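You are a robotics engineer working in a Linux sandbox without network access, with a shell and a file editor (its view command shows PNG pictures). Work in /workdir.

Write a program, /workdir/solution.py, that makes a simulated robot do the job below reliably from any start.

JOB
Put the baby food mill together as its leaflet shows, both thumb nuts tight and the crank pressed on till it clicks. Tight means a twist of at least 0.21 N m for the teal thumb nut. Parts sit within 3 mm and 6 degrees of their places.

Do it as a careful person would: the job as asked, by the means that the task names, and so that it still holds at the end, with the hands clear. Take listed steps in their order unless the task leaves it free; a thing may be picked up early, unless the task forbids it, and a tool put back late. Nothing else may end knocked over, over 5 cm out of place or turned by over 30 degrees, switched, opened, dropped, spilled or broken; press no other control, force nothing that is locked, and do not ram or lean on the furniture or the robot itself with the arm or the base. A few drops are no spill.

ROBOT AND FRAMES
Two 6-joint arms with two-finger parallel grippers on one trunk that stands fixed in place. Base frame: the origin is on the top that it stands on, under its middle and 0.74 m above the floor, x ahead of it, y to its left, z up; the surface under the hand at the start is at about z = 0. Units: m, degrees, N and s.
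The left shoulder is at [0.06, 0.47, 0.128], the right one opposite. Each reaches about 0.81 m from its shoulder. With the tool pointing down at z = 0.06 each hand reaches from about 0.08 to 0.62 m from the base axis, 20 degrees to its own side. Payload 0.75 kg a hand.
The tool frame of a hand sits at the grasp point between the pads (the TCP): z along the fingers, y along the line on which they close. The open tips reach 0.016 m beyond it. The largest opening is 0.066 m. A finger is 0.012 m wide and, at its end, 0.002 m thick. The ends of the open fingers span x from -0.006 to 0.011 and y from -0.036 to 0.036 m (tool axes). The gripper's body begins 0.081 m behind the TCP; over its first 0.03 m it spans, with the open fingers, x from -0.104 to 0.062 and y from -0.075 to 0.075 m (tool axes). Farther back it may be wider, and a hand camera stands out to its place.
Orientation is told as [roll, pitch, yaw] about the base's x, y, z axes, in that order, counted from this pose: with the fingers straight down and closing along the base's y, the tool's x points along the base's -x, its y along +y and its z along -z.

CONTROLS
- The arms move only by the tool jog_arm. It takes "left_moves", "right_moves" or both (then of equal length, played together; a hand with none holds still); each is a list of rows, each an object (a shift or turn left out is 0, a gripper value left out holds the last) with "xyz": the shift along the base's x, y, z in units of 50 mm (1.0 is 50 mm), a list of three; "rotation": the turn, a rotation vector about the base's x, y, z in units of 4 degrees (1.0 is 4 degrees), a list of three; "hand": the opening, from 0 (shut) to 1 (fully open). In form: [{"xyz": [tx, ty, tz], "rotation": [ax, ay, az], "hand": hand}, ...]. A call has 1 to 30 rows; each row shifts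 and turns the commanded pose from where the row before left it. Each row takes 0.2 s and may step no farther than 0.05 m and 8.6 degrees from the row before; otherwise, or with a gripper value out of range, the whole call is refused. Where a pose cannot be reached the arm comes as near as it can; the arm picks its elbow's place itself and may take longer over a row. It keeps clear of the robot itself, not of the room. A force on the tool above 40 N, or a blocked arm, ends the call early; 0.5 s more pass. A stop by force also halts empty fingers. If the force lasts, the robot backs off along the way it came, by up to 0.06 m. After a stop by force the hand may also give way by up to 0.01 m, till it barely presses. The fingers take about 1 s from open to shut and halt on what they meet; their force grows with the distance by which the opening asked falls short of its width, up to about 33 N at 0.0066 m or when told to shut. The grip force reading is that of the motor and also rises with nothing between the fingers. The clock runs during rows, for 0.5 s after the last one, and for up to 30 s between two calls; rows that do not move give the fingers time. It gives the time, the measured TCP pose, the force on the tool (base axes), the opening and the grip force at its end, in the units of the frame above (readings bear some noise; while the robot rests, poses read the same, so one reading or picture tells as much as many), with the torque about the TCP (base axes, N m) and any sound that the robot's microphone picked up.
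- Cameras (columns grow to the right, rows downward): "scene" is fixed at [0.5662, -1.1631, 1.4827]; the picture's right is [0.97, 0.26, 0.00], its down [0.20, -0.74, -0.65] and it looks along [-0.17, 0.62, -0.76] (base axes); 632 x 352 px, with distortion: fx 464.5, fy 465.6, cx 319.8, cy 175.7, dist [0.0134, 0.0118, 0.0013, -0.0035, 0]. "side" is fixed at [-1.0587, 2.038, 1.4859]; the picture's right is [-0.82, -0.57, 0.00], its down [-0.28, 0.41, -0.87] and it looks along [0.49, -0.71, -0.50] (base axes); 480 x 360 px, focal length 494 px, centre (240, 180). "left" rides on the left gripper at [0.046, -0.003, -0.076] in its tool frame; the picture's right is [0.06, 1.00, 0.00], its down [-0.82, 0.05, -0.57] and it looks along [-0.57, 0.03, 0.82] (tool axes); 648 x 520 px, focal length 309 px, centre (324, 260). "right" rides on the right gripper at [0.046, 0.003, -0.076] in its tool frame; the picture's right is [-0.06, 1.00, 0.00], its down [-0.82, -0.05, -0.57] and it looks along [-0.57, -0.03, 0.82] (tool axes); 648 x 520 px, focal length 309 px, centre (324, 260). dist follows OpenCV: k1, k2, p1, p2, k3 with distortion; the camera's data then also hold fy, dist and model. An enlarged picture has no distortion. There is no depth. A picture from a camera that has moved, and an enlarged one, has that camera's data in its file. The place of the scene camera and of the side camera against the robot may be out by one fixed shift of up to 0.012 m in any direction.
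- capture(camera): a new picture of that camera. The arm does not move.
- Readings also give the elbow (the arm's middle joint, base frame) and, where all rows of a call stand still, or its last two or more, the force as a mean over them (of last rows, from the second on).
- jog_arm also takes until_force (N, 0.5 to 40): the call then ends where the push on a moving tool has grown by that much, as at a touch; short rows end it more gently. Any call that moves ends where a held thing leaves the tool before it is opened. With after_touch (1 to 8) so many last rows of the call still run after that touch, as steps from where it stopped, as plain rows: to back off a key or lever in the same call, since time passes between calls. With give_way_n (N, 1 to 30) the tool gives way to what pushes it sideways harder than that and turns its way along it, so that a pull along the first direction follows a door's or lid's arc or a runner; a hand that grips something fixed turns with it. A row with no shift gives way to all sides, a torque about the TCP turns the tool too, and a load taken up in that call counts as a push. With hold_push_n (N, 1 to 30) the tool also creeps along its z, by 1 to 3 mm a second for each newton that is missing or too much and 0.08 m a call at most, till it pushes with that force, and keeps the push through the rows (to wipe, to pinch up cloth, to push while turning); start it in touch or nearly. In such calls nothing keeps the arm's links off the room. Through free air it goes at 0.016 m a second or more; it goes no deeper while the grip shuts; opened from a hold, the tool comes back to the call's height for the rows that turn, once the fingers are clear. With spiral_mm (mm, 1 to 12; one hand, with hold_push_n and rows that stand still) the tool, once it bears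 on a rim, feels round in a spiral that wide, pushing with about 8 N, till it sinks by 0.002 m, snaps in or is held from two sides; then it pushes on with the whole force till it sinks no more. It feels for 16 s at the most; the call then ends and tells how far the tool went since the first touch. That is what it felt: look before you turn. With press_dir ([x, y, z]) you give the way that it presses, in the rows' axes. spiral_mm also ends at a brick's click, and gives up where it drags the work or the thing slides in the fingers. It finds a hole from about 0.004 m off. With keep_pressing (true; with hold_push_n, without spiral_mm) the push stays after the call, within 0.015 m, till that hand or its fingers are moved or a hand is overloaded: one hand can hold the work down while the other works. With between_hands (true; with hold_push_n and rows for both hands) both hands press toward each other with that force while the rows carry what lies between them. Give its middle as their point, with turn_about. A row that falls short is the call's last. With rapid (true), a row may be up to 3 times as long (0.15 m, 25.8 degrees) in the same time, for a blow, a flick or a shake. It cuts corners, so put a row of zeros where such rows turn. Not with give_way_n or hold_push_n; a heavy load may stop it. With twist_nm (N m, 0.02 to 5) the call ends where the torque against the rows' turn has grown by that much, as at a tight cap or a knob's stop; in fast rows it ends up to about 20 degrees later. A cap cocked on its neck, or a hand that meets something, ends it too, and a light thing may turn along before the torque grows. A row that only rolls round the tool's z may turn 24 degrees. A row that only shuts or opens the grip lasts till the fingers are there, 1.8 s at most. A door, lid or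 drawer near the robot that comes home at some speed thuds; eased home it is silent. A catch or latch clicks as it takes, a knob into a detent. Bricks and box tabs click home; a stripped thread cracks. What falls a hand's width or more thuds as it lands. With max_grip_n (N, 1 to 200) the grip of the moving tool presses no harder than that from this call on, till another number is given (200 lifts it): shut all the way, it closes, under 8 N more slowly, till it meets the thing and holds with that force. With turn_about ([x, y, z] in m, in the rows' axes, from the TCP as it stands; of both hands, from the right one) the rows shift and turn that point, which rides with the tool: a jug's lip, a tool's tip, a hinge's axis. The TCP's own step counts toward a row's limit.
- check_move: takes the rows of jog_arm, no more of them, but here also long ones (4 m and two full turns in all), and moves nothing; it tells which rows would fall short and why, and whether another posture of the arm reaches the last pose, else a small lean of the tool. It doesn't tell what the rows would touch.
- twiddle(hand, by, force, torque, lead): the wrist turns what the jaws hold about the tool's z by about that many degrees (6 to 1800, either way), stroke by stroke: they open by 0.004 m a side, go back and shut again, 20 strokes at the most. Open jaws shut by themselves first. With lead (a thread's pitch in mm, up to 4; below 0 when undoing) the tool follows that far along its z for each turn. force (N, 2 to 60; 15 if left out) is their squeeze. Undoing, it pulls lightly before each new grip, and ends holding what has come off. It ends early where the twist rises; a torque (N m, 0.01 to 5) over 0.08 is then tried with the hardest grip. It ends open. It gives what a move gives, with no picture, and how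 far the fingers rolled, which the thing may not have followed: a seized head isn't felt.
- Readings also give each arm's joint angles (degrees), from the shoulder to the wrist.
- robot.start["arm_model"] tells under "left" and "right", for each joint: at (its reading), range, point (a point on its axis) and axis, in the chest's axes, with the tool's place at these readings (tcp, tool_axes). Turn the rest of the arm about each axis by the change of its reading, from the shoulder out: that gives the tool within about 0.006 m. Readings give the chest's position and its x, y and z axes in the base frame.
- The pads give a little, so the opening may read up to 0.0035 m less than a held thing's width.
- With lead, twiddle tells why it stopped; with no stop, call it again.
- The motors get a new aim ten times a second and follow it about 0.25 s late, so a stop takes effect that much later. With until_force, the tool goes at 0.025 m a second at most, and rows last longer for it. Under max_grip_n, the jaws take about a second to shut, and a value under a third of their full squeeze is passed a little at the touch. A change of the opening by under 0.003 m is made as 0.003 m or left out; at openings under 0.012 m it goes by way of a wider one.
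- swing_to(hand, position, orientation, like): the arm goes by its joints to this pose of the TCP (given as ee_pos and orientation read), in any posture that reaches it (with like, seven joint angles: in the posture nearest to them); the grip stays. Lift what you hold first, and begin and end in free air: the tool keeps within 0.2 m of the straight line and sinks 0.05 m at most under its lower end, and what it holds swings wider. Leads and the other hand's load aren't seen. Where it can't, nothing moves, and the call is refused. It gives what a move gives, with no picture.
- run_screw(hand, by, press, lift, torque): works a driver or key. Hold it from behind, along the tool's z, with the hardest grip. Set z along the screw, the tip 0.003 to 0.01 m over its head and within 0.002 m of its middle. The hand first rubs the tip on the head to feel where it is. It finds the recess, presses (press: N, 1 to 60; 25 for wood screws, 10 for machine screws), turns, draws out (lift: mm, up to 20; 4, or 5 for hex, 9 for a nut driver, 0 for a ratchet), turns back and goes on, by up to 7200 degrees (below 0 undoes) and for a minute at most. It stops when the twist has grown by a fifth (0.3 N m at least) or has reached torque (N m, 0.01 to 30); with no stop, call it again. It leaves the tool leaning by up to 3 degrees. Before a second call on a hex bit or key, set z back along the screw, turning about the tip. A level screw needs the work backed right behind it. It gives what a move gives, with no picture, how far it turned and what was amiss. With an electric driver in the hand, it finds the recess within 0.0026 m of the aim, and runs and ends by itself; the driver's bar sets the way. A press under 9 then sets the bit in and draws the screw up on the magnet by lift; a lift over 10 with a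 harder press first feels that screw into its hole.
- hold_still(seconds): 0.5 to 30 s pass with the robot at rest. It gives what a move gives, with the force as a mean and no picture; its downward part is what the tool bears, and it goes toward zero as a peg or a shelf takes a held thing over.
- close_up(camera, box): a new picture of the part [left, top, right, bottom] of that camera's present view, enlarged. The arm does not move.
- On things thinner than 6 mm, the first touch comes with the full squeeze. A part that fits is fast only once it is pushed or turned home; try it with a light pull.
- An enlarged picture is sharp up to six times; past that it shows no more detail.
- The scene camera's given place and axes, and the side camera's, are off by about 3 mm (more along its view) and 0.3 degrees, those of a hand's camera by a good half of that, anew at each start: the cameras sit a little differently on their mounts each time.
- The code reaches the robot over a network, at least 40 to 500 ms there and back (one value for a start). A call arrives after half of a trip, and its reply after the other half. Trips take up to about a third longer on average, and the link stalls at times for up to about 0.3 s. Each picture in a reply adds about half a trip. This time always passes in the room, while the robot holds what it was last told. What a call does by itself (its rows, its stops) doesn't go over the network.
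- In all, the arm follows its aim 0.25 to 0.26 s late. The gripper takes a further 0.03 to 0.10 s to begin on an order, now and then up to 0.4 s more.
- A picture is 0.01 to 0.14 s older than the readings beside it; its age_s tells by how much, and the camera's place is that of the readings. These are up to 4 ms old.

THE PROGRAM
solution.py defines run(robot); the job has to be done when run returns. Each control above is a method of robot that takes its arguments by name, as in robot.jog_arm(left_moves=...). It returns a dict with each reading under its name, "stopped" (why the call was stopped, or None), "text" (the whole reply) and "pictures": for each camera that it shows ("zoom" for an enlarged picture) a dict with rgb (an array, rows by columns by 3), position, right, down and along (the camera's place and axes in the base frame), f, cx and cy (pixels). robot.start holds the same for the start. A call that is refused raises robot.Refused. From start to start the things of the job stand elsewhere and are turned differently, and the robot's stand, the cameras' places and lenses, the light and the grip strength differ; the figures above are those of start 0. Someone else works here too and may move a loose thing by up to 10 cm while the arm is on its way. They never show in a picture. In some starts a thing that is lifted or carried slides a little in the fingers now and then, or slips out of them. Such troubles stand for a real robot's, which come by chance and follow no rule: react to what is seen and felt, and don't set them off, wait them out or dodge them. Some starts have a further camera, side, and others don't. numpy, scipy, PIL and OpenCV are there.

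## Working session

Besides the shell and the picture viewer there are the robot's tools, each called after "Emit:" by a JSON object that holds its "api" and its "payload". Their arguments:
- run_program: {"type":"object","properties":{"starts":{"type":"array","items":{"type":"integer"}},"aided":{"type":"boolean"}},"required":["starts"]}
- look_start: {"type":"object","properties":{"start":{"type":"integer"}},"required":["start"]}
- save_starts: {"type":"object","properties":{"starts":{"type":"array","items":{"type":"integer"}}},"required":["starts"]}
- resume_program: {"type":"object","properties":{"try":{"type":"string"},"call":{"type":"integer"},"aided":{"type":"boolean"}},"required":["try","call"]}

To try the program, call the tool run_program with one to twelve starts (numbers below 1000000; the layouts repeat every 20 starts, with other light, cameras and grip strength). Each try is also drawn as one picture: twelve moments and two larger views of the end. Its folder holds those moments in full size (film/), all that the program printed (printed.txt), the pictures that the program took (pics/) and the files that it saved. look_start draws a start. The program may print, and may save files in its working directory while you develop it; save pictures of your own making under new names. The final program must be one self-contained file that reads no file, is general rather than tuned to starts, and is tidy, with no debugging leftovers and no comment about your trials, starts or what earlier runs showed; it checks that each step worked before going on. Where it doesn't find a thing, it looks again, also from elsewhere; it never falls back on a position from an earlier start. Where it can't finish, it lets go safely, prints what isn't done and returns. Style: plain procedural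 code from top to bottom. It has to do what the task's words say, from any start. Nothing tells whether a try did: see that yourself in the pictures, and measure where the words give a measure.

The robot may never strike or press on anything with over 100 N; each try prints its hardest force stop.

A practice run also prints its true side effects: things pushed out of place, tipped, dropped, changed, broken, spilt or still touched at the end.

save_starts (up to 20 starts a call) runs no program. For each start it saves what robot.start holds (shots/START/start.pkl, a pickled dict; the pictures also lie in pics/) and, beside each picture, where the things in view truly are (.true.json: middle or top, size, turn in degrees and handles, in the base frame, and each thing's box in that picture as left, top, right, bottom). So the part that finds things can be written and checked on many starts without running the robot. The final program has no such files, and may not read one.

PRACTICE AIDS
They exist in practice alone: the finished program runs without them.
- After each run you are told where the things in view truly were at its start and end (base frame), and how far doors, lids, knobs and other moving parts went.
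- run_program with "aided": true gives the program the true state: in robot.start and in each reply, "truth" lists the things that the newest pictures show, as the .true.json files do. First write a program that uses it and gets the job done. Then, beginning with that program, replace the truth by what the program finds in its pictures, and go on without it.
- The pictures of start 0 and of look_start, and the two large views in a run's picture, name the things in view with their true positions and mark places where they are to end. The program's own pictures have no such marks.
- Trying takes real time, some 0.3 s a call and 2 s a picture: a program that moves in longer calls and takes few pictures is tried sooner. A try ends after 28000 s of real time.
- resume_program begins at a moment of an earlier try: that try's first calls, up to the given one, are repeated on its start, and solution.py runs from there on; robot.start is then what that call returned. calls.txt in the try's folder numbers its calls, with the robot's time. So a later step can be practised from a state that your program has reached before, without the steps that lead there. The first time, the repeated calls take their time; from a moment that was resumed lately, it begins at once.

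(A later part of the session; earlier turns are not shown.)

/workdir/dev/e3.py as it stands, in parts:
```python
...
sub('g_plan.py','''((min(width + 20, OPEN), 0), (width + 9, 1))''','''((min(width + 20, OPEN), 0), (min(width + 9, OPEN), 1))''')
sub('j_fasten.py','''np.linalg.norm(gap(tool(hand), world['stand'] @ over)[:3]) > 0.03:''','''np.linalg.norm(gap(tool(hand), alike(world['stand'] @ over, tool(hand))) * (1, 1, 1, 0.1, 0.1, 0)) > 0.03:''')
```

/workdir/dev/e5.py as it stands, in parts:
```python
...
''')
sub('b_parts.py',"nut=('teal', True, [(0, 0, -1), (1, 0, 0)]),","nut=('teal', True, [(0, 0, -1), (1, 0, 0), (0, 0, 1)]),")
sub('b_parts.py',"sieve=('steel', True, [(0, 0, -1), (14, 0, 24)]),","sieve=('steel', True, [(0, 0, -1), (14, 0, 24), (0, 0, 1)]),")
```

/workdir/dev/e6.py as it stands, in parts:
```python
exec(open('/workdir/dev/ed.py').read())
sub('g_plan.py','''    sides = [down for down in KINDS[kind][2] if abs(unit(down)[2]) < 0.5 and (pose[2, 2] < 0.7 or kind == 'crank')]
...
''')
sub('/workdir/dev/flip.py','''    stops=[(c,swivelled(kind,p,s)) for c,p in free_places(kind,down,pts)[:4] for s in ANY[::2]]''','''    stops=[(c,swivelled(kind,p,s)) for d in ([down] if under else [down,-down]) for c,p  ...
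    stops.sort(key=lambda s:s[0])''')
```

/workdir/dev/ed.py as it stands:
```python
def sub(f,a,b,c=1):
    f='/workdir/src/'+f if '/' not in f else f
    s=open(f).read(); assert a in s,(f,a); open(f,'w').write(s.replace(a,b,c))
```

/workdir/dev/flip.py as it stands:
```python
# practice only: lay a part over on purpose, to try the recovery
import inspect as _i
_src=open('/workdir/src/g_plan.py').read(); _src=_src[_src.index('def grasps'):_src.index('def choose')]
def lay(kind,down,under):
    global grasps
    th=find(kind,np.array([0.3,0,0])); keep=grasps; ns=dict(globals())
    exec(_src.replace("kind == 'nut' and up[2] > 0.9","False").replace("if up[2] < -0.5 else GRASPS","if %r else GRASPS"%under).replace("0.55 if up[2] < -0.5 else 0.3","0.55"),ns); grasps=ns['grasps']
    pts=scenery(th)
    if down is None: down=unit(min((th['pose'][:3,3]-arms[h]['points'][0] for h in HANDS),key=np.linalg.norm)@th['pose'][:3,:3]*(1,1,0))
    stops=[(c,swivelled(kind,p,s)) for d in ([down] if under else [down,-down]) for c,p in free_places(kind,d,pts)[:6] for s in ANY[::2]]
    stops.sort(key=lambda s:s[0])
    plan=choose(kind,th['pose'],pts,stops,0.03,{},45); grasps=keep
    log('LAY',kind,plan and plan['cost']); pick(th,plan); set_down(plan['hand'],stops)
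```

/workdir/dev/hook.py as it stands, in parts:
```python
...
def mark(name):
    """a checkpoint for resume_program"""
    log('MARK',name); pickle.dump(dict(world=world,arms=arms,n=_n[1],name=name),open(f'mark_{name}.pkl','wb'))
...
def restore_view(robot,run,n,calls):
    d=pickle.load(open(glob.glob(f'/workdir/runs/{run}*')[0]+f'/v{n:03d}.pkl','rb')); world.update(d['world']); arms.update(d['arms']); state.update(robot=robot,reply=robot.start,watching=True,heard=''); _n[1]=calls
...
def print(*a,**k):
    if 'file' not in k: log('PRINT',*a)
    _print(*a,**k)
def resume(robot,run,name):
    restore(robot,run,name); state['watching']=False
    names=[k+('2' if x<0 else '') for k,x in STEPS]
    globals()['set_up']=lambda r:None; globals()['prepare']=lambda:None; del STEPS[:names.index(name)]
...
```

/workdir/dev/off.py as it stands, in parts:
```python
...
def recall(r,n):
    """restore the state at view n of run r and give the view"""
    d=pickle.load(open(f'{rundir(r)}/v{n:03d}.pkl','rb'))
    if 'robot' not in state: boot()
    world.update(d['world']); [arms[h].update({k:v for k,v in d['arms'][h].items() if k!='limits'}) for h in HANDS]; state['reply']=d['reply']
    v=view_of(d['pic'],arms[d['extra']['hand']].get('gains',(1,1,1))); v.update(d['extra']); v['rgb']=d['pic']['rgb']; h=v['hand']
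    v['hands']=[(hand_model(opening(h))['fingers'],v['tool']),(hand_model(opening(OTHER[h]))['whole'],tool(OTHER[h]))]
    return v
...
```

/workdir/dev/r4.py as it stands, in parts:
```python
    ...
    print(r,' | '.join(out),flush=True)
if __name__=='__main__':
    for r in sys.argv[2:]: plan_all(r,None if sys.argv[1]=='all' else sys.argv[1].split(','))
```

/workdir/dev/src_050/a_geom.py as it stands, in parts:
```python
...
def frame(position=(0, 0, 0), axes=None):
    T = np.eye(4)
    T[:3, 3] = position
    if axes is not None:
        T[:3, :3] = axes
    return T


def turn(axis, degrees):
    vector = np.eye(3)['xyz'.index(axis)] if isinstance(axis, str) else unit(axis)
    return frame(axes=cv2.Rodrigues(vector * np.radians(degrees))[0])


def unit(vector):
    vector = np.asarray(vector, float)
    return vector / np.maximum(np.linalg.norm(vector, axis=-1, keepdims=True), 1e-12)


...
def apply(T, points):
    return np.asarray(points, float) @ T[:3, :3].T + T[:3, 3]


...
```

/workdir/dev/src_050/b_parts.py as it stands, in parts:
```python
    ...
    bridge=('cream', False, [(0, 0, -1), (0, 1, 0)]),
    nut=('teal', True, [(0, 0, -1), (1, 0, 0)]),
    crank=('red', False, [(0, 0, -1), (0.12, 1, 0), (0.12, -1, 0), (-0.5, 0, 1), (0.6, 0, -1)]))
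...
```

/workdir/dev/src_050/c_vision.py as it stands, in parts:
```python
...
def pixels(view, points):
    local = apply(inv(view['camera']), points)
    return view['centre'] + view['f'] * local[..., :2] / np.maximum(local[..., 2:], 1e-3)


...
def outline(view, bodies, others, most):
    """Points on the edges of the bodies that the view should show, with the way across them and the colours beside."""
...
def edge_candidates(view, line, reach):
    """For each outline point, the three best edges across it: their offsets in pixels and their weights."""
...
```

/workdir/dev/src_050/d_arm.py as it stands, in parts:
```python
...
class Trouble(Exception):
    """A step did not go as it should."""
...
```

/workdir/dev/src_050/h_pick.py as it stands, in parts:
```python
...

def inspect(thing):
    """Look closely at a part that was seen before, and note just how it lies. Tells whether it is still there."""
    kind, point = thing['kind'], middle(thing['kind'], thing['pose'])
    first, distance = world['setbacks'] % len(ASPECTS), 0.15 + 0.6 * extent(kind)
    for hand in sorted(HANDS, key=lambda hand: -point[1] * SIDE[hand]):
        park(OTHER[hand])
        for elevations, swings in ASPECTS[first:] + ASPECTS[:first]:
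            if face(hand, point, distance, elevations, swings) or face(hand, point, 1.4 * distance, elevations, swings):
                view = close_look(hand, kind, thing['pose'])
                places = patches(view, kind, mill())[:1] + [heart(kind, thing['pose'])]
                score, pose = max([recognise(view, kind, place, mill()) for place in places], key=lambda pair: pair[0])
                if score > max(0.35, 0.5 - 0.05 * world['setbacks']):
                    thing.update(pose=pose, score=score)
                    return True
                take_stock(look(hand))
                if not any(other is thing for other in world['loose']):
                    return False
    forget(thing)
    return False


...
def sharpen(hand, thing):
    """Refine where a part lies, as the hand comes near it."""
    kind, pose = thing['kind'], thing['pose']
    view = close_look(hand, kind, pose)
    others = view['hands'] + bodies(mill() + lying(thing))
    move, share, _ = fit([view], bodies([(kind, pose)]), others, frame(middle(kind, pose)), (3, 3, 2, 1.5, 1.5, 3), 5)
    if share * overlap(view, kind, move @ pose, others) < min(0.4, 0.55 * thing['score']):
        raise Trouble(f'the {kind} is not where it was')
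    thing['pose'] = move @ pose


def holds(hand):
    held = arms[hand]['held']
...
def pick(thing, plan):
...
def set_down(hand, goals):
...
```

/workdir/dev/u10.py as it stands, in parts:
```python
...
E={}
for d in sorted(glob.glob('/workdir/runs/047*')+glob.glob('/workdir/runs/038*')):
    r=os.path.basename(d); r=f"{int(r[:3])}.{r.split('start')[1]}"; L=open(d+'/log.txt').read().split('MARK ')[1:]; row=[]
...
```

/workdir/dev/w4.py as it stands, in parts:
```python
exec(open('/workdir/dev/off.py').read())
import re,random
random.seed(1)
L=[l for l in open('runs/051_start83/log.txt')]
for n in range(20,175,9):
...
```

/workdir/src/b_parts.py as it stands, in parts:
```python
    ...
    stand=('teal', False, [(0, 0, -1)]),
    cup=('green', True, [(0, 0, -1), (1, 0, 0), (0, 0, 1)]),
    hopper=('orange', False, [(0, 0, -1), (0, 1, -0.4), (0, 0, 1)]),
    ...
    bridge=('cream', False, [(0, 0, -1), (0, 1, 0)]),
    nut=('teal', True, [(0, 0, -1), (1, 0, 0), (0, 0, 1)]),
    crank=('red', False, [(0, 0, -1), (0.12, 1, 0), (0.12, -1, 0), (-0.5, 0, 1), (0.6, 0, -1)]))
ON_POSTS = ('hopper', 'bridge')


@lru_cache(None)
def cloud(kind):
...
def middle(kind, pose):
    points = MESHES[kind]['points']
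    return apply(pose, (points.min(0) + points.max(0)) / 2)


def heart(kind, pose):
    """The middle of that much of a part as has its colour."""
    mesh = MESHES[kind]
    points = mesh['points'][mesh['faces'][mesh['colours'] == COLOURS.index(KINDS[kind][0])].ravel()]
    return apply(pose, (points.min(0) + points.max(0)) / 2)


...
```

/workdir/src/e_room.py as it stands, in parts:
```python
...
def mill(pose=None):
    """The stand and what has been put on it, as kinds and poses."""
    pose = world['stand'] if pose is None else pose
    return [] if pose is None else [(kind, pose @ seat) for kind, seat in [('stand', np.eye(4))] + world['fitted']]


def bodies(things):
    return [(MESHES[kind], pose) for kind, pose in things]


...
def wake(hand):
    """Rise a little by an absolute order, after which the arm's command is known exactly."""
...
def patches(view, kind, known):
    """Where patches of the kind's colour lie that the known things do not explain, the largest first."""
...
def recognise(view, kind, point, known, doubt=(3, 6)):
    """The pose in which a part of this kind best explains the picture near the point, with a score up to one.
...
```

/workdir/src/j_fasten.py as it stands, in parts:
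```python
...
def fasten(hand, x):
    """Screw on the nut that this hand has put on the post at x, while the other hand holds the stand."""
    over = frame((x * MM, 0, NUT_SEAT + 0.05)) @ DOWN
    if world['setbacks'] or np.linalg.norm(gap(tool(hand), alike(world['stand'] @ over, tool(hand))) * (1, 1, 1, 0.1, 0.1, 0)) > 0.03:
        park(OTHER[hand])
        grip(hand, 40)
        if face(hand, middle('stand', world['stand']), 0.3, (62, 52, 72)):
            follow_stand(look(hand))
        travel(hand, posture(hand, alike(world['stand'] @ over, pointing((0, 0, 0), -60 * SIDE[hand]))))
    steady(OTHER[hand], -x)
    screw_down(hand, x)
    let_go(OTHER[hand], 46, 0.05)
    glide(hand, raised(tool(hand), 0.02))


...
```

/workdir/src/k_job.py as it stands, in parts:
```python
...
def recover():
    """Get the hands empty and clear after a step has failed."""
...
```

View /workdir/dev/m.png

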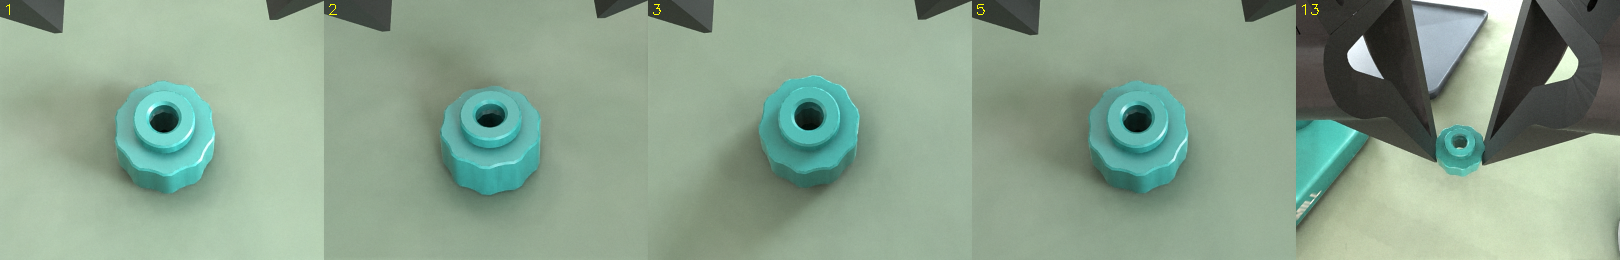

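```bash
cd /workdir; cat > dev/w6.py <<'E'
exec(open('/workdir/dev/off.py').read())
import re
def boss(v,pose):
    out=[]
    mesh=MESHES['nut']
    flip=pose@frame((0,0,19.6*MM))@turn('x',180) if pose[2,2]>0 else pose
    move,share,_=fit([v],[(mesh,flip)],v['hands'],frame(middle('nut',flip)),(2,2,1,3,3,1),2,400); flip=move@flip
    line=outline(v,[(mesh,flip)],v['hands'],400); P=apply(inv(flip),line['points']); r=np.hypot(P[:,0],P[:,1])
    sel=np.abs(r-9*MM)<1*MM
    off,w=edge_candidates(v,line,4); return np.mean(w[sel].max(1))/0.08, share
def test(r,n):
    v=recall(r,n); th=min([t for t in world['loose'] if t['kind']=='nut'],key=lambda t:np.linalg.norm(pixels(v,middle('nut',t['pose']))-v['size']/2))
    s,pose=recognise(v,'nut',heart('nut',th['pose']),mill()); b=boss(v,pose)
    print(r,n,round(s,2),round(pose[2,2],1),round(middle('nut',pose)[2]*1000,1),'boss',np.round(b,2),flush=True)
for n in (1,2,3,5,10): test('55',n)
for d in sorted(glob.glob('runs/051*')+glob.glob('runs/047*')):
    for l in open(d+'/log.txt'):
        if 'inspect nut True' in l: test(d[5:8]+'.'+d.split('start')[1],int(re.search(r' v(\d+)',l).group(1)))
E
timeout 500 python dev/w6.py
```

```text
55 1 0.88 1.0 4.2 boss [3.45 1.  ]
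55 2 0.9 1.0 4.3 boss [3.26 0.99]
55 3 0.86 1.0 4.4 boss [3.21 0.95]
55 5 0.88 1.0 4.2 boss [3.31 1.  ]
55 10 0.87 1.0 4.8 boss [3.17 1.  ]
047.60 138 0.95 1.0 12.8 boss [0.04 0.89]
047.60 162 0.92 1.0 6.8 boss [0.04 0.88]
047.60 167 0.93 1.0 7.7 boss [0.04 0.87]
047.62 114 0.93 1.0 12.9 boss [0.04 0.9 ]
047.62 138 0.9 1.0 8.5 boss [0.08 0.83]
047.62 143 0.97 1.0 8.4 boss [0.23 0.91]
047.65 109 0.94 1.0 12.6 boss [0.17 0.87]
047.65 133 0.96 1.0 13.1 boss [0.19 0.89]
047.65 138 0.89 1.0 8.4 boss [0.26 0.86]
047.66 126 0.92 1.0 12.6 boss [0.14 0.86]
047.66 149 0.95 1.0 13.1 boss [0.13 0.88]
047.66 166 0.89 1.0 7.9 boss [0.11 0.86]
047.66 191 0.83 1.0 8.0 boss [0.09 0.9 ]
047.66 196 0.9 1.0 8.1 boss [0.11 0.89]
047.68 136 0.93 1.0 9.0 boss [0.22 0.92]
047.68 153 0.87 1.0 9.0 boss [0.21 0.91]
047.68 168 0.87 1.0 8.7 boss [0.2  0.92]
047.68 196 0.94 1.0 8.7 boss [0.26 0.88]
047.68 201 0.88 1.0 8.6 boss [0.21 0.92]
047.71 113 0.96 1.0 12.3 boss [0.06 0.89]
047.71 137 0.94 1.0 8.2 boss [0.06 0.9 ]
047.71 142 0.9 1.0 7.6 boss [0.21 0.87]
047.74 115 0.95 1.0 12.8 boss [0.13 0.89]
047.74 140 0.84 1.0 8.5 boss [0.08 0.89]
047.74 145 0.83 1.0 8.9 boss [0.07 0.9 ]
047.75 337 0.96 1.0 12.0 boss [0.05 0.9 ]
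047.75 361 0.93 1.0 8.7 boss [0.11 0.87]
047.75 366 0.97 1.0 8.0 boss [0.15 0.9 ]
047.76 113 0.95 1.0 12.5 boss [0.04 0.89]
047.76 137 0.93 1.0 12.4 boss [0.04 0.88]
047.76 142 0.92 1.0 8.2 boss [0.03 0.89]
047.78 109 0.91 1.0 7.9 boss [0.1  0.88]
047.78 133 0.95 1.0 9.1 boss [0.11 0.9 ]
047.78 138 0.97 1.0 8.9 boss [0.09 0.9 ]
047.79 111 0.96 1.0 13.2 boss [0.07 0.89]
047.79 139 0.94 1.0 9.6 boss [0.06 0.88]
047.79 144 0.87 1.0 8.5 boss [0.05 0.9 ]
051.80 113 0.96 1.0 12.9 boss [0.07 0.89]
051.80 139 0.95 1.0 8.0 boss [0.07 0.9 ]
051.80 144 0.97 1.0 8.3 boss [0.4  0.91]
051.81 107 0.79 1.0 8.2 boss [0.07 0.87]
051.81 131 0.94 1.0 9.6 boss [0.12 0.89]
051.81 136 0.63 1.0 8.3 boss [0.04 0.85]
051.83 109 0.95 1.0 12.8 boss [0.03 0.89]
051.83 133 0.96 1.0 8.9 boss [0.04 0.89]
051.83 138 0.93 1.0 7.7 boss [0.04 0.89]
051.86 109 0.97 1.0 13.2 boss [0.12 0.88]
051.86 133 0.95 1.0 13.5 boss [0.1 0.9]
051.86 138 0.96 1.0 8.2 boss [0.11 0.89]
```

```bash
cd /workdir; cat > dev/e7.py <<'E'
exec(open('/workdir/dev/ed.py').read())
sub('b_parts.py',"nut=('teal', True, [(0, 0, -1), (1, 0, 0), (0, 0, 1)]),","nut=('teal', True, [(0, 0, -1), (1, 0, 0)]),")
sub('b_parts.py',"cup=('green', True, [(0, 0, -1), (1, 0, 0), (0, 0, 1)]),","cup=('green', True, [(0, 0, -1), (1, 0, 0)]),")
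sub('b_parts.py',"ON_POSTS = ('hopper', 'bridge')\n","""ON_POSTS = ('hopper', 'bridge')
# Parts that look much the same from either end: the radius of an edge that tells the ends apart, and twice their middle's height.
TELLTALES = dict(cup=(24.5, 48), nut=(9, 19.6))
""")
sub('h_pick.py','''def inspect(thing):''','''def evidence(view, kind, pose):
    """Above zero where the part's telltale edge shows as the pose has it, below zero where it is missing."""
    line = outline(view, bodies([(kind, pose)]), view['hands'], 400)
    radii = np.linalg.norm(apply(inv(pose), line['points'])[:, :2], axis=1)
    columns, rows = line['spots'][np.abs(radii / MM - TELLTALES[kind][0]) < 0.7].round().astype(int).T
    slope = cv2.dilate(np.linalg.norm(np.gradient(view['lab'][..., 0]), axis=0), np.ones((5, 5)))
    return np.sum(np.minimum(slope[rows, columns], 3) - 1.5) / max(len(radii), 1)


def right_way_round(view, kind, pose):
    """The pose itself, or turned end for end where the view speaks for that."""
    if kind not in TELLTALES:
        return pose
    other = pose @ frame((0, 0, TELLTALES[kind][1] * MM)) @ turn('x', 180)
    other = fit([view], bodies([(kind, other)]), view['hands'], frame(middle(kind, other)), (2, 2, 1, 3, 3, 3), 2, 400)[0] @ other
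    return other if evidence(view, kind, other) > evidence(view, kind, pose) + 0.03 else pose


def inspect(thing):''')
sub('h_pick.py','''                    thing.update(pose=pose, score=score)''','''                    thing.update(pose=right_way_round(view, kind, pose), score=score)''')
E
python dev/e7.py; cat > dev/w6.py <<'E'
exec(open('/workdir/dev/off.py').read())
import re
def test(r,n,kind):
    v=recall(r,n); th=min([t for t in world['loose'] if t['kind']==kind],key=lambda t:np.linalg.norm(pixels(v,middle(kind,t['pose']))-v['size']/2))
    s,pose=max([recognise(v,kind,p,mill()) for p in patches(v,kind,mill())[:1]+[heart(kind,th['pose'])]],key=lambda p:p[0])
    other = pose @ frame((0, 0, TELLTALES[kind][1] * MM)) @ turn('x', 180)
    other = fit([v], bodies([(kind, other)]), v['hands'], frame(middle(kind, other)), (2, 2, 1, 3, 3, 3), 2, 400)[0] @ other
    print(f'{r}/{n} {kind} {pose[2,2]:.0f} {evidence(v,kind,pose):.2f} {evidence(v,kind,other):.2f}',end=' | ',flush=True)
if __name__=='__main__':
  for n in (1,2,3,5,10): test('55',n,'nut')
  test('54',6,'nut')
  for kind in ('nut','cup'):
    for d in sorted(glob.glob('runs/051*')+glob.glob('runs/047*')+glob.glob('runs/038_start44')):
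      for l in [l for l in open(d+'/log.txt') if f'inspect {kind} True' in l][:2]: test(d[6:8]+'.'+d.split('start')[1],int(re.search(r' v(\d+)',l).group(1)),kind)
E
timeout 500 python dev/w6.py
```

```text
55/1 nut 1 0.00 0.48 | 55/2 nut 1 0.00 0.43 | 55/3 nut 1 0.00 0.43 | 55/5 nut 1 0.00 0.44 | 55/10 nut 1 0.00 0.39 | 54/6 nut 0 0.41 -0.03 | 38.44/128 nut 1 0.00 -0.44 | 38.44/153 nut 1 0.00 -0.46 | 47.60/138 nut 1 0.00 -0.44 | 47.60/162 nut 1 0.00 -0.43 | 47.62/114 nut 1 0.00 -0.45 | 47.62/138 nut 1 0.00 -0.38 | 47.65/109 nut 1 0.00 -0.34 | 47.65/133 nut 1 0.00 -0.33 | 47.66/126 nut 1 0.00 -0.37 | 47.66/149 nut 1 0.00 -0.36 | 47.68/136 nut 1 0.00 -0.26 | 47.68/153 nut 1 0.00 -0.25 | 47.71/113 nut 1 0.00 -0.40 | 47.71/137 nut 1 0.00 -0.41 | 47.74/115 nut 1 0.00 -0.37 | 47.74/140 nut 1 0.00 -0.37 | 47.75/337 nut 1 0.00 -0.40 | 47.75/361 nut 1 0.00 -0.35 | 47.76/113 nut 1 0.00 -0.45 | 47.76/137 nut 1 0.00 -0.44 | 47.78/109 nut 1 0.00 -0.37 | 47.78/133 nut 1 0.00 -0.35 | 47.79/111 nut 1 0.00 -0.41 | 47.79/139 nut 1 0.00 -0.41 | 51.80/113 nut 1 0.00 -0.44 | 51.80/139 nut 1 0.00 -0.41 | 51.81/107 nut 1 0.00 -0.37 | 51.81/131 nut 1 0.00 -0.38 | 51.83/109 nut 1 0.00 -0.45 | 51.83/133 nut 1 0.00 -0.44 | 51.86/109 nut 1 0.00 -0.37 | 51.86/133 nut 1 0.00 -0.37 | 38.44/21 cup 1 0.55 0.00 | 38.44/33 cup 0 0.00 0.00 | 47.60/21 cup 1 0.52 0.00 | 47.62/21 cup 1 0.57 0.00 | 47.65/21 cup 1 0.60 0.00 | 47.66/21 cup 1 0.48 0.00 | 47.68/21 cup 1 0.50 0.00 | 47.71/21 cup 1 0.48 0.00 | 47.74/21 cup 1 0.54 0.00 | 47.75/21 cup 1 0.50 0.00 | 47.76/21 cup 1 0.51 0.00 | 47.77/21 cup 1 0.53 0.00 | 47.78/21 cup 1 0.52 0.00 | 47.79/21 cup 1 0.59 0.00 | 51.80/21 cup 1 0.61 0.00 | 51.81/21 cup 1 0.58 0.00 | 51.83/21 cup 1 0.52 0.00 | 51.86/21 cup 1 0.52 0.00 | 
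```

```bash
cd /workdir; python - <<'E'
exec(open('/workdir/dev/ed.py').read())
sub('h_pick.py','''        raise Trouble(f'the {kind} is not where it was')
    thing['pose'] = move @ pose
''','''        raise Trouble(f'the {kind} is not where it was')
    thing['pose'] = right_way_round(view, kind, move @ pose)
    if thing['pose'][:3, 2] @ pose[:3, 2] < 0:
        raise Trouble(f'the {kind} lies the other way round')
''')
s=open('/workdir/dev/flip.py').read()
s=s.replace("for d in ([down] if under else [down,-down])","for d in ([down] if under or len(a) else [down,-down])").replace("def lay(kind,down,under):","def lay(kind,down,under,*a):").replace("    if down is None: down=unit(min((th['pose'][:3,3]-arms[h]['points'][0] for h in HANDS),key=np.linalg.norm)@th['pose'][:3,:3]*(1,1,0))\n","    if down is None: down=unit(min((th['pose'][:3,3]-arms[h]['points'][0] for h in HANDS),key=np.linalg.norm)@th['pose'][:3,:3]*(1,1,0))+(a[0]*UP if a else 0)\n").replace("pick(th,plan); set_down(plan['hand'],stops)","\n    if plan: pick(th,plan); set_down(plan['hand'],stops)")
open('/workdir/dev/flip.py','w').write(s)
E
cat > solution.py <<'E'
exec(open('/workdir/dev/hook.py').read()); exec(open('/workdir/dev/flip.py').read()); _r=run
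def run(robot):
    resume(robot,'051_start80','cup'); del STEPS[5:]
    for a in (('cup',None,False),('cup',(0,0,1),True),('sieve',None,False,0.4),('sleeve',None,False)):
        try: lay(*a)
        except Trouble as e: print('LAYFAIL',a,e); recover()
    mark('laid')
    _r(robot)
E
```

```text
(no output)
```

Emit:
{"api": "resume_program", "payload": {"try": "051_start80", "call": 46}}

```text
start 80: the program ran to its end; ended at 628 s after 295 calls; force stops 0; side effects: none; picture: runs/056_start80/film.png
truly, at the start (base frame, m): food mill stand middle [0.295, 0.07, 0.077], turned -90.0 degrees; green catch cup middle [0.27, 0.27, 0.028], turned -90.0 degrees; orange mill hopper middle [0.385, 0.325, 0.033], turned -90.0 degrees; sieve disc middle [0.342, -0.337, 0.009], turned 27.0 degrees; yellow mill paddle middle [0.407, -0.293, 0.042], turned -91.0 degrees; green spacer sleeve middle [0.343, -0.248, 0.016], turned 99.0 degrees; cream mill bridge middle [0.26, -0.185, 0.01], turned -90.0 degrees; teal thumb nut middle [0.33, -0.185, 0.012], turned -90.0 degrees; teal thumb nut middle [0.08, -0.212, 0.008], turned -130.0 degrees; red mill crank middle [0.227, 0.437, 0.017], turned 125.0 degrees; paddle tray middle [0.335, -0.185, 0.01], turned -90.0 degrees; hopper tray middle [0.335, 0.325, 0.01], turned -90.0 degrees; food mill leaflet middle [0.599, 0.223, 0.133], turned -88.0 degrees
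truly, at the end (base frame, m): food mill stand middle [0.295, 0.07, 0.077], turned -90.0 degrees; green catch cup middle [0.296, 0.069, 0.042], turned 98.0 degrees; orange mill hopper middle [0.295, 0.071, 0.101], turned -90.0 degrees; sieve disc middle [0.295, 0.072, 0.088], turned 106.0 degrees; yellow mill paddle middle [0.295, 0.072, 0.121], turned -89.0 degrees; green spacer sleeve middle [0.295, 0.072, 0.115], turned -21.0 degrees; cream mill bridge middle [0.26, -0.185, 0.01], turned -90.0 degrees; teal thumb nut middle [0.33, -0.185, 0.012], turned -90.0 degrees; teal thumb nut middle [0.08, -0.212, 0.008], turned -130.0 degrees; red mill crank middle [0.227, 0.437, 0.017], turned 125.0 degrees; hopper tray middle [0.335, 0.325, 0.01], turned -90.0 degrees; paddle tray middle [0.335, -0.185, 0.01], turned -90.0 degrees; food mill leaflet middle [0.599, 0.223, 0.133], turned -88.0 degrees
Trying again: the cup has left the fingers.
The mill is put together.
```

```bash
cd /workdir; grep -E "LAY|inspect|plan_for|sight_at|PRINT|MARK|stopped" runs/056_start80/log.txt | sed 's/  */ /g' | cut -c1-140
```

```text
[c49 v1 t2] inspect cup True 0.99 [274. 268. 28.] up [ 0.01 -0.01 1. ]
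[c49 v1 t7] LAY cup 2.7714150572078426
[c72 v6 t10] inspect cup True 0.83 [100. 131. 25.] up [-1. 0. 0.]
[c72 v6 t10] LAY cup 3.253779908862613
[c94 v11 t13] inspect sieve True 0.82 [ 346. -338. 8.] up [-0.01 0. 1. ]
[c94 v11 t17] LAY sieve None
[c96 v12 t17] inspect sleeve True 0.95 [ 347. -250. 17.] up [-0. 0. 1.]
[c96 v12 t28] LAY sleeve 6.456513648603928
[c115 v16 t29] MARK laid
[c115 v16 t29] MARK cup
[c118 v17 t30] inspect cup True 0.93 [ 99. 135. 23.] up [-0. 0.01 -1. ]
[c118 v17 t70] plan_for cup DETOUR ('left', 6.8, 'w', 54, 66, 'tilt', 145, [-0.9, -3.3, 22.9])
[c135 v22 t72] inspect cup True 0.83 [134. 225. 28.] up [-1. 0.01 0. ]
[c135 v22 t73] plan_for cup direct ('left', 4.1, 'w', 54, 66, 'tilt', 45, [4.2, -0.0, 29.8])
[c145 v24 t73] jog_arm stopped in row 5 (left hand): the held thing left the tool; the commanded pose is now the measured one
[c146 v25 t73] PRINT Trying again: the cup has left the fingers.
[c154 v27 t77] inspect cup True 0.86 [122. 216. 25.] up [-1. 0.07 0. ]
[c154 v27 t77] plan_for cup direct ('left', 4.0, 'w', 54, 66, 'tilt', 45, [4.2, -0.3, 29.8])
[c185 v40 t82] sight_at_mill cup 2 0.98 share 0.98 [ 0.8 0.7 18. -0.2 0.3 90.2] True
[c185 v40 t82] MARK hopper
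[c188 v41 t83] inspect hopper True 0.97 [389. 323. 34.] up [ 0. -0.01 1. ]
[c188 v41 t84] plan_for hopper direct ('left', 0.3, 'w', 21, 41, 'tilt', 0, [72.0, 0.0, 42.0])
[c222 v54 t87] sight_at_mill hopper 2 0.95 share 0.95 [ 0.7 0.4 73. 0.1 -0.1 180. ] True
[c222 v54 t87] MARK sieve
[c225 v55 t88] inspect sieve True 0.77 [ 346. -339. 8.] up [-0.01 0.01 1. ]
[c225 v55 t90] plan_for sieve direct ('right', 7.8, 'w', 14, 34, 'tilt', 16, [0.4, 0.1, 10.6])
[c270 v72 t97] sight_at_mill sieve 2 0.56 share 0.56 [ -0.5 0.3 79. -1.5 -0.3 165.3] True
[c270 v72 t97] MARK paddle
[c273 v73 t98] inspect paddle True 0.87 [ 411. -295. 41.] up [-0.01 0.01 1. ]
[c273 v73 t100] plan_for paddle direct ('right', 2.4, 'w', 8, 28, 'tilt', 25, [-2.2, 1.3, 39.6])
[c304 v86 t104] sight_at_mill paddle 2 0.62 share 0.62 [-0.5 -0. 82.1 -0. -0.3 0.3] True
[c304 v86 t104] MARK sleeve
[c307 v87 t105] inspect sleeve True 0.86 [129. -87. 7.] up [-1. -0.01 0.01]
[c307 v87 t121] plan_for sleeve direct ('right', 11.9, 'w', 18, 38, 'tilt', 45, [1.1, 0.0, 13.9])
[c339 v100 t126] sight_at_mill sleeve 2 0.68 share 0.68 [ -1.2 0. 103.1 -0.2 0.6 -179.1] True
[c339 v100 t126] PRINT The mill is put together.
```

```bash
cd /workdir; cat > solution.py <<'E'
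exec(open('/workdir/dev/hook.py').read()); _r=run
def run(robot):
    resume(robot,'051_start80','nut2'); restore_view(robot,'054_start80',11,436); state['watching']=False; del STEPS[1:]
    _r(robot)
E
```

```text
(no output)
```

Emit:
{"api": "resume_program", "payload": {"try": "054_start80", "call": 436}}

```text
start 80: the program ran to its end; ended at 828 s after 100 calls; force stops 0; side effects: none; picture: runs/057_start80/film.png
truly, at the start (base frame, m): food mill stand middle [0.295, 0.07, 0.077], turned -90.0 degrees; green catch cup middle [0.27, 0.27, 0.028], turned -90.0 degrees; orange mill hopper middle [0.385, 0.325, 0.033], turned -90.0 degrees; sieve disc middle [0.342, -0.337, 0.009], turned 27.0 degrees; yellow mill paddle middle [0.407, -0.293, 0.042], turned -91.0 degrees; green spacer sleeve middle [0.343, -0.248, 0.016], turned 99.0 degrees; cream mill bridge middle [0.26, -0.185, 0.01], turned -90.0 degrees; teal thumb nut middle [0.33, -0.185, 0.012], turned -90.0 degrees; teal thumb nut middle [0.08, -0.212, 0.008], turned -130.0 degrees; red mill crank middle [0.227, 0.437, 0.017], turned 125.0 degrees; paddle tray middle [0.335, -0.185, 0.01], turned -90.0 degrees; hopper tray middle [0.335, 0.325, 0.01], turned -90.0 degrees; food mill leaflet middle [0.599, 0.223, 0.133], turned -88.0 degrees
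truly, at the end (base frame, m): food mill stand middle [0.293, 0.071, 0.077], turned -92.0 degrees; green catch cup middle [0.293, 0.07, 0.042], turned -92.0 degrees; orange mill hopper middle [0.292, 0.071, 0.101], turned -92.0 degrees; sieve disc middle [0.292, 0.071, 0.088], turned 106.0 degrees; yellow mill paddle middle [0.292, 0.071, 0.121], turned -92.0 degrees; green spacer sleeve middle [0.292, 0.071, 0.115], turned 126.0 degrees; cream mill bridge middle [0.293, 0.072, 0.135], turned -92.0 degrees; teal thumb nut middle [0.291, -0.001, 0.149], turned -136.0 degrees; teal thumb nut middle [0.295, 0.143, 0.156], turned 41.0 degrees; red mill crank middle [0.227, 0.437, 0.017], turned 125.0 degrees; hopper tray middle [0.335, 0.325, 0.01], turned -90.0 degrees; paddle tray middle [0.335, -0.185, 0.01], turned -90.0 degrees; food mill leaflet middle [0.599, 0.223, 0.133], turned -88.0 degrees
Trying again: the right arm is at the end of its reach.
Trying again: the right arm is at the end of its reach.
Trying again: the right arm is at the end of its reach.
Trying again: the right arm is at the end of its reach.
Giving up: the right arm is at the end of its reach. Not done: nut.
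```

```bash
cd /workdir; cat > solution.py <<'E'
exec(open('/workdir/dev/hook.py').read()); _r=run
def run(robot):
    resume(robot,'051_start80','crank')
    for h in HANDS: wake(h)
    _r(robot)
E
```

```text
(no output)
```

Emit:
{"api": "resume_program", "payload": {"try": "050_start80", "call": 560}}

```text
start 80: the program ran to its end; ended at 1020 s after 70 calls; force stops 0; side effects: none; picture: runs/058_start80/film.png
truly, at the start (base frame, m): food mill stand middle [0.295, 0.07, 0.077], turned -90.0 degrees; green catch cup middle [0.27, 0.27, 0.028], turned -90.0 degrees; orange mill hopper middle [0.385, 0.325, 0.033], turned -90.0 degrees; sieve disc middle [0.342, -0.337, 0.009], turned 27.0 degrees; yellow mill paddle middle [0.407, -0.293, 0.042], turned -91.0 degrees; green spacer sleeve middle [0.343, -0.248, 0.016], turned 99.0 degrees; cream mill bridge middle [0.26, -0.185, 0.01], turned -90.0 degrees; teal thumb nut middle [0.33, -0.185, 0.012], turned -90.0 degrees; teal thumb nut middle [0.08, -0.212, 0.008], turned -130.0 degrees; red mill crank middle [0.227, 0.437, 0.017], turned 125.0 degrees; paddle tray middle [0.335, -0.185, 0.01], turned -90.0 degrees; hopper tray middle [0.335, 0.325, 0.01], turned -90.0 degrees; food mill leaflet middle [0.599, 0.223, 0.133], turned -88.0 degrees
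truly, at the end (base frame, m): food mill stand middle [0.293, 0.07, 0.077], turned -90.0 degrees; green catch cup middle [0.293, 0.07, 0.042], turned -91.0 degrees; orange mill hopper middle [0.293, 0.071, 0.101], turned -90.0 degrees; sieve disc middle [0.292, 0.071, 0.087], turned 104.0 degrees; yellow mill paddle middle [0.292, 0.07, 0.121], turned -89.0 degrees; green spacer sleeve middle [0.292, 0.071, 0.115], turned 116.0 degrees; cream mill bridge middle [0.293, 0.07, 0.135], turned -91.0 degrees; teal thumb nut middle [0.292, -0.002, 0.149], turned -78.0 degrees; teal thumb nut middle [0.294, 0.142, 0.149], turned -145.0 degrees; red mill crank middle [0.303, 0.059, 0.167], turned -45.0 degrees; hopper tray middle [0.335, 0.325, 0.01], turned -90.0 degrees; paddle tray middle [0.335, -0.185, 0.01], turned -90.0 degrees; food mill leaflet middle [0.599, 0.223, 0.133], turned -88.0 degrees
The mill is put together.
```

```bash
cd /workdir; for r in 057 058; do grep -E "LAY|inspect|plan_for|sight_at|PRINT|MARK|stopped|tighten" runs/${r}_start80/log.txt | grep -v "torque grew"| sed 's/  */ /g' | cut -c1-140; done
```

```text
[c436 v0 t1] MARK nut2
[c439 v1 t2] inspect nut True 0.88 [ 100. -165. 7.] up [-0.01 -0.01 -1. ]
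[c439 v1 t44] plan_for nut DETOUR ('right', 6.4, 'w', 29, 49, 'tilt', 145, [-1.0, 3.9, 9.4])
[c456 v6 t46] inspect nut True 0.84 [ 265. -124. 19.] up [-1. -0.05 0.02]
[c456 v6 t47] plan_for nut direct ('right', 2.9, 'w', 29, 49, 'tilt', 55, [3.5, 0.2, 5.5])
[c519 v29 t54] sight_at_mill nut 2 0.99 share 0.99 [-71.5 -0. 148.6 0.2 -1.7 147.6] True
[c523 v30 t54] PRINT Trying again: the right arm is at the end of its reach.
[c526 v31 t54] PRINT Trying again: the right arm is at the end of its reach.
[c529 v32 t54] PRINT Trying again: the right arm is at the end of its reach.
[c532 v33 t55] PRINT Trying again: the right arm is at the end of its reach.
[c535 v34 t55] PRINT Giving up: the right arm is at the end of its reach. Not done: nut.
[c543 v0 t1] MARK crank
[c546 v1 t4] inspect crank True 0.84 [250. 492. 12.] up [ 0.48 -0.09 -0.87]
[c546 v1 t89] plan_for crank DETOUR ('left', 20.2, 'w', 25, 45, 'tilt', 145, [-0.2, -0.8, 9.2])
[c568 v6 t92] inspect crank True 0.82 [100. 148. 10.] up [-0.11 0.99 -0. ]
[c568 v6 t98] plan_for crank direct ('left', 8.7, 'w', 16, 36, 'tilt', 55, [36.3, -2.8, 33.0])
[c601 v19 t103] sight_at_mill crank 2 0.84 share 0.84 [ 0.3 -1. 146.4 0.7 0.7 45.9] True
[c610 v20 t104] PRINT The mill is put together.
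```

```bash
cd /workdir; python - <<'E'
exec(open('/workdir/dev/ed.py').read())
sub('j_fasten.py','''* (1, 1, 1, 0.1, 0.1, 0)) > 0.03:
''','''* (1, 1, 1, 0.1, 0.1, 0)) > 0.03:
        hand = min(HANDS, key=lambda hand: np.linalg.norm((world['stand'] @ over)[:3, 3] - arms[hand]['points'][0]))
''')
sub('j_fasten.py','''    """Screw on the nut that this hand has put on the post at x, while the other hand holds the stand."""''','''    """Screw on the nut at x while one hand holds the stand: with this hand if it is right over it, else with the nearer one."""''')
E
sed -n '/^def fasten/,/^def clicked/p' src/j_fasten.py
cat > solution.py <<'E'
exec(open('/workdir/dev/hook.py').read()); _r=run
def run(robot):
    resume(robot,'051_start80','nut2'); restore_view(robot,'054_start80',11,436); state['watching']=False; del STEPS[1:]
    _r(robot)
E
```

```text
def fasten(hand, x):
    """Screw on the nut at x while one hand holds the stand: with this hand if it is right over it, else with the nearer one."""
    over = frame((x * MM, 0, NUT_SEAT + 0.05)) @ DOWN
    if world['setbacks'] or np.linalg.norm(gap(tool(hand), alike(world['stand'] @ over, tool(hand))) * (1, 1, 1, 0.1, 0.1, 0)) > 0.03:
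        hand = min(HANDS, key=lambda hand: np.linalg.norm((world['stand'] @ over)[:3, 3] - arms[hand]['points'][0]))
        park(OTHER[hand])
        grip(hand, 40)
        if face(hand, middle('stand', world['stand']), 0.3, (62, 52, 72)):
            follow_stand(look(hand))
        travel(hand, posture(hand, alike(world['stand'] @ over, pointing((0, 0, 0), -60 * SIDE[hand]))))
    steady(OTHER[hand], -x)
    screw_down(hand, x)
    let_go(OTHER[hand], 46, 0.05)
    glide(hand, raised(tool(hand), 0.02))


def clicked():
```

Emit:
{"api": "resume_program", "payload": {"try": "054_start80", "call": 436}}

```text
start 80: the program ran to its end; ended at 938 s after 147 calls; force stops 0; side effects: none; picture: runs/059_start80/film.png
truly, at the start (base frame, m): food mill stand middle [0.295, 0.07, 0.077], turned -90.0 degrees; green catch cup middle [0.27, 0.27, 0.028], turned -90.0 degrees; orange mill hopper middle [0.385, 0.325, 0.033], turned -90.0 degrees; sieve disc middle [0.342, -0.337, 0.009], turned 27.0 degrees; yellow mill paddle middle [0.407, -0.293, 0.042], turned -91.0 degrees; green spacer sleeve middle [0.343, -0.248, 0.016], turned 99.0 degrees; cream mill bridge middle [0.26, -0.185, 0.01], turned -90.0 degrees; teal thumb nut middle [0.33, -0.185, 0.012], turned -90.0 degrees; teal thumb nut middle [0.08, -0.212, 0.008], turned -130.0 degrees; red mill crank middle [0.227, 0.437, 0.017], turned 125.0 degrees; paddle tray middle [0.335, -0.185, 0.01], turned -90.0 degrees; hopper tray middle [0.335, 0.325, 0.01], turned -90.0 degrees; food mill leaflet middle [0.599, 0.223, 0.133], turned -88.0 degrees
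truly, at the end (base frame, m): food mill stand middle [0.294, 0.07, 0.077], turned -91.0 degrees; green catch cup middle [0.295, 0.069, 0.042], turned -91.0 degrees; orange mill hopper middle [0.294, 0.07, 0.101], turned -91.0 degrees; sieve disc middle [0.294, 0.07, 0.087], turned 107.0 degrees; yellow mill paddle middle [0.294, 0.07, 0.121], turned -91.0 degrees; green spacer sleeve middle [0.294, 0.07, 0.115], turned 127.0 degrees; cream mill bridge middle [0.295, 0.071, 0.135], turned -91.0 degrees; teal thumb nut middle [0.293, -0.002, 0.149], turned -135.0 degrees; teal thumb nut middle [0.295, 0.142, 0.149], turned 38.0 degrees; red mill crank middle [0.227, 0.437, 0.017], turned 125.0 degrees; hopper tray middle [0.335, 0.325, 0.01], turned -90.0 degrees; paddle tray middle [0.335, -0.185, 0.01], turned -90.0 degrees; food mill leaflet middle [0.599, 0.223, 0.133], turned -88.0 degrees
The mill is put together.
```

```bash
cd /workdir; grep "MARK nut2" runs/051_start81/log.txt; cat > solution.py <<'E'
exec(open('/workdir/dev/hook.py').read()); _r=run
def run(robot):
    resume(robot,'051_start81','nut2'); _r(robot)
E
```

```text
[c371 v130 t61] MARK nut2
```

```bash
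cd /workdir; cat solution.py; ls runs | tail -3
```

```text
exec(open('/workdir/dev/hook.py').read()); _r=run
def run(robot):
    resume(robot,'051_start81','nut2'); _r(robot)
057_start80
058_start80
059_start80
```

Emit:
{"api": "resume_program", "payload": {"try": "051_start81", "call": 371}}

```text
start 81: the program ran to its end; ended at 961 s after 200 calls; force stops 0; side effects: none; picture: runs/060_start81/film.png
truly, at the start (base frame, m): food mill stand middle [0.295, 0.02, 0.077], turned -90.0 degrees; green catch cup middle [0.277, 0.432, 0.024], turned -123.0 degrees; orange mill hopper middle [0.385, 0.275, 0.033], turned -90.0 degrees; sieve disc middle [0.367, -0.259, 0.013], turned -88.0 degrees; yellow mill paddle middle [0.413, -0.385, 0.038], turned -96.0 degrees; green spacer sleeve middle [0.396, -0.325, 0.016], turned -18.0 degrees; cream mill bridge middle [0.26, -0.235, 0.01], turned -90.0 degrees; teal thumb nut middle [0.106, -0.264, 0.008], turned 98.0 degrees; teal thumb nut middle [0.321, -0.37, 0.008], turned 167.0 degrees; red mill crank middle [0.22, 0.31, 0.017], turned -161.0 degrees; food mill leaflet middle [0.588, 0.139, 0.133], turned -88.0 degrees; hopper tray middle [0.335, 0.275, 0.01], turned -90.0 degrees; paddle tray middle [0.335, -0.235, 0.01], turned -90.0 degrees
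truly, at the end (base frame, m): food mill stand middle [0.294, 0.019, 0.077], turned -92.0 degrees; green catch cup middle [0.294, 0.019, 0.042], turned -157.0 degrees; orange mill hopper middle [0.294, 0.019, 0.1], turned -92.0 degrees; sieve disc middle [0.294, 0.019, 0.087], turned -40.0 degrees; yellow mill paddle middle [0.294, 0.019, 0.121], turned -91.0 degrees; green spacer sleeve middle [0.293, 0.018, 0.115], turned -5.0 degrees; cream mill bridge middle [0.294, 0.02, 0.135], turned -92.0 degrees; teal thumb nut middle [0.292, -0.053, 0.149], turned 5.0 degrees; teal thumb nut middle [0.296, 0.091, 0.149], turned 177.0 degrees; red mill crank middle [0.307, 0.027, 0.167], turned 31.0 degrees; hopper tray middle [0.335, 0.275, 0.01], turned -90.0 degrees; paddle tray middle [0.335, -0.235, 0.01], turned -90.0 degrees; food mill leaflet middle [0.588, 0.139, 0.133], turned -88.0 degrees; cake tray middle [0.295, -0.325, -0.164], turned -90.0 degrees
The mill is put together.
```

```bash
cd /workdir; cp dev/stub.py solution.py; df -h /workdir | tail -1
```

```text
/dev/vda        252G   14G   68G  18% /
```

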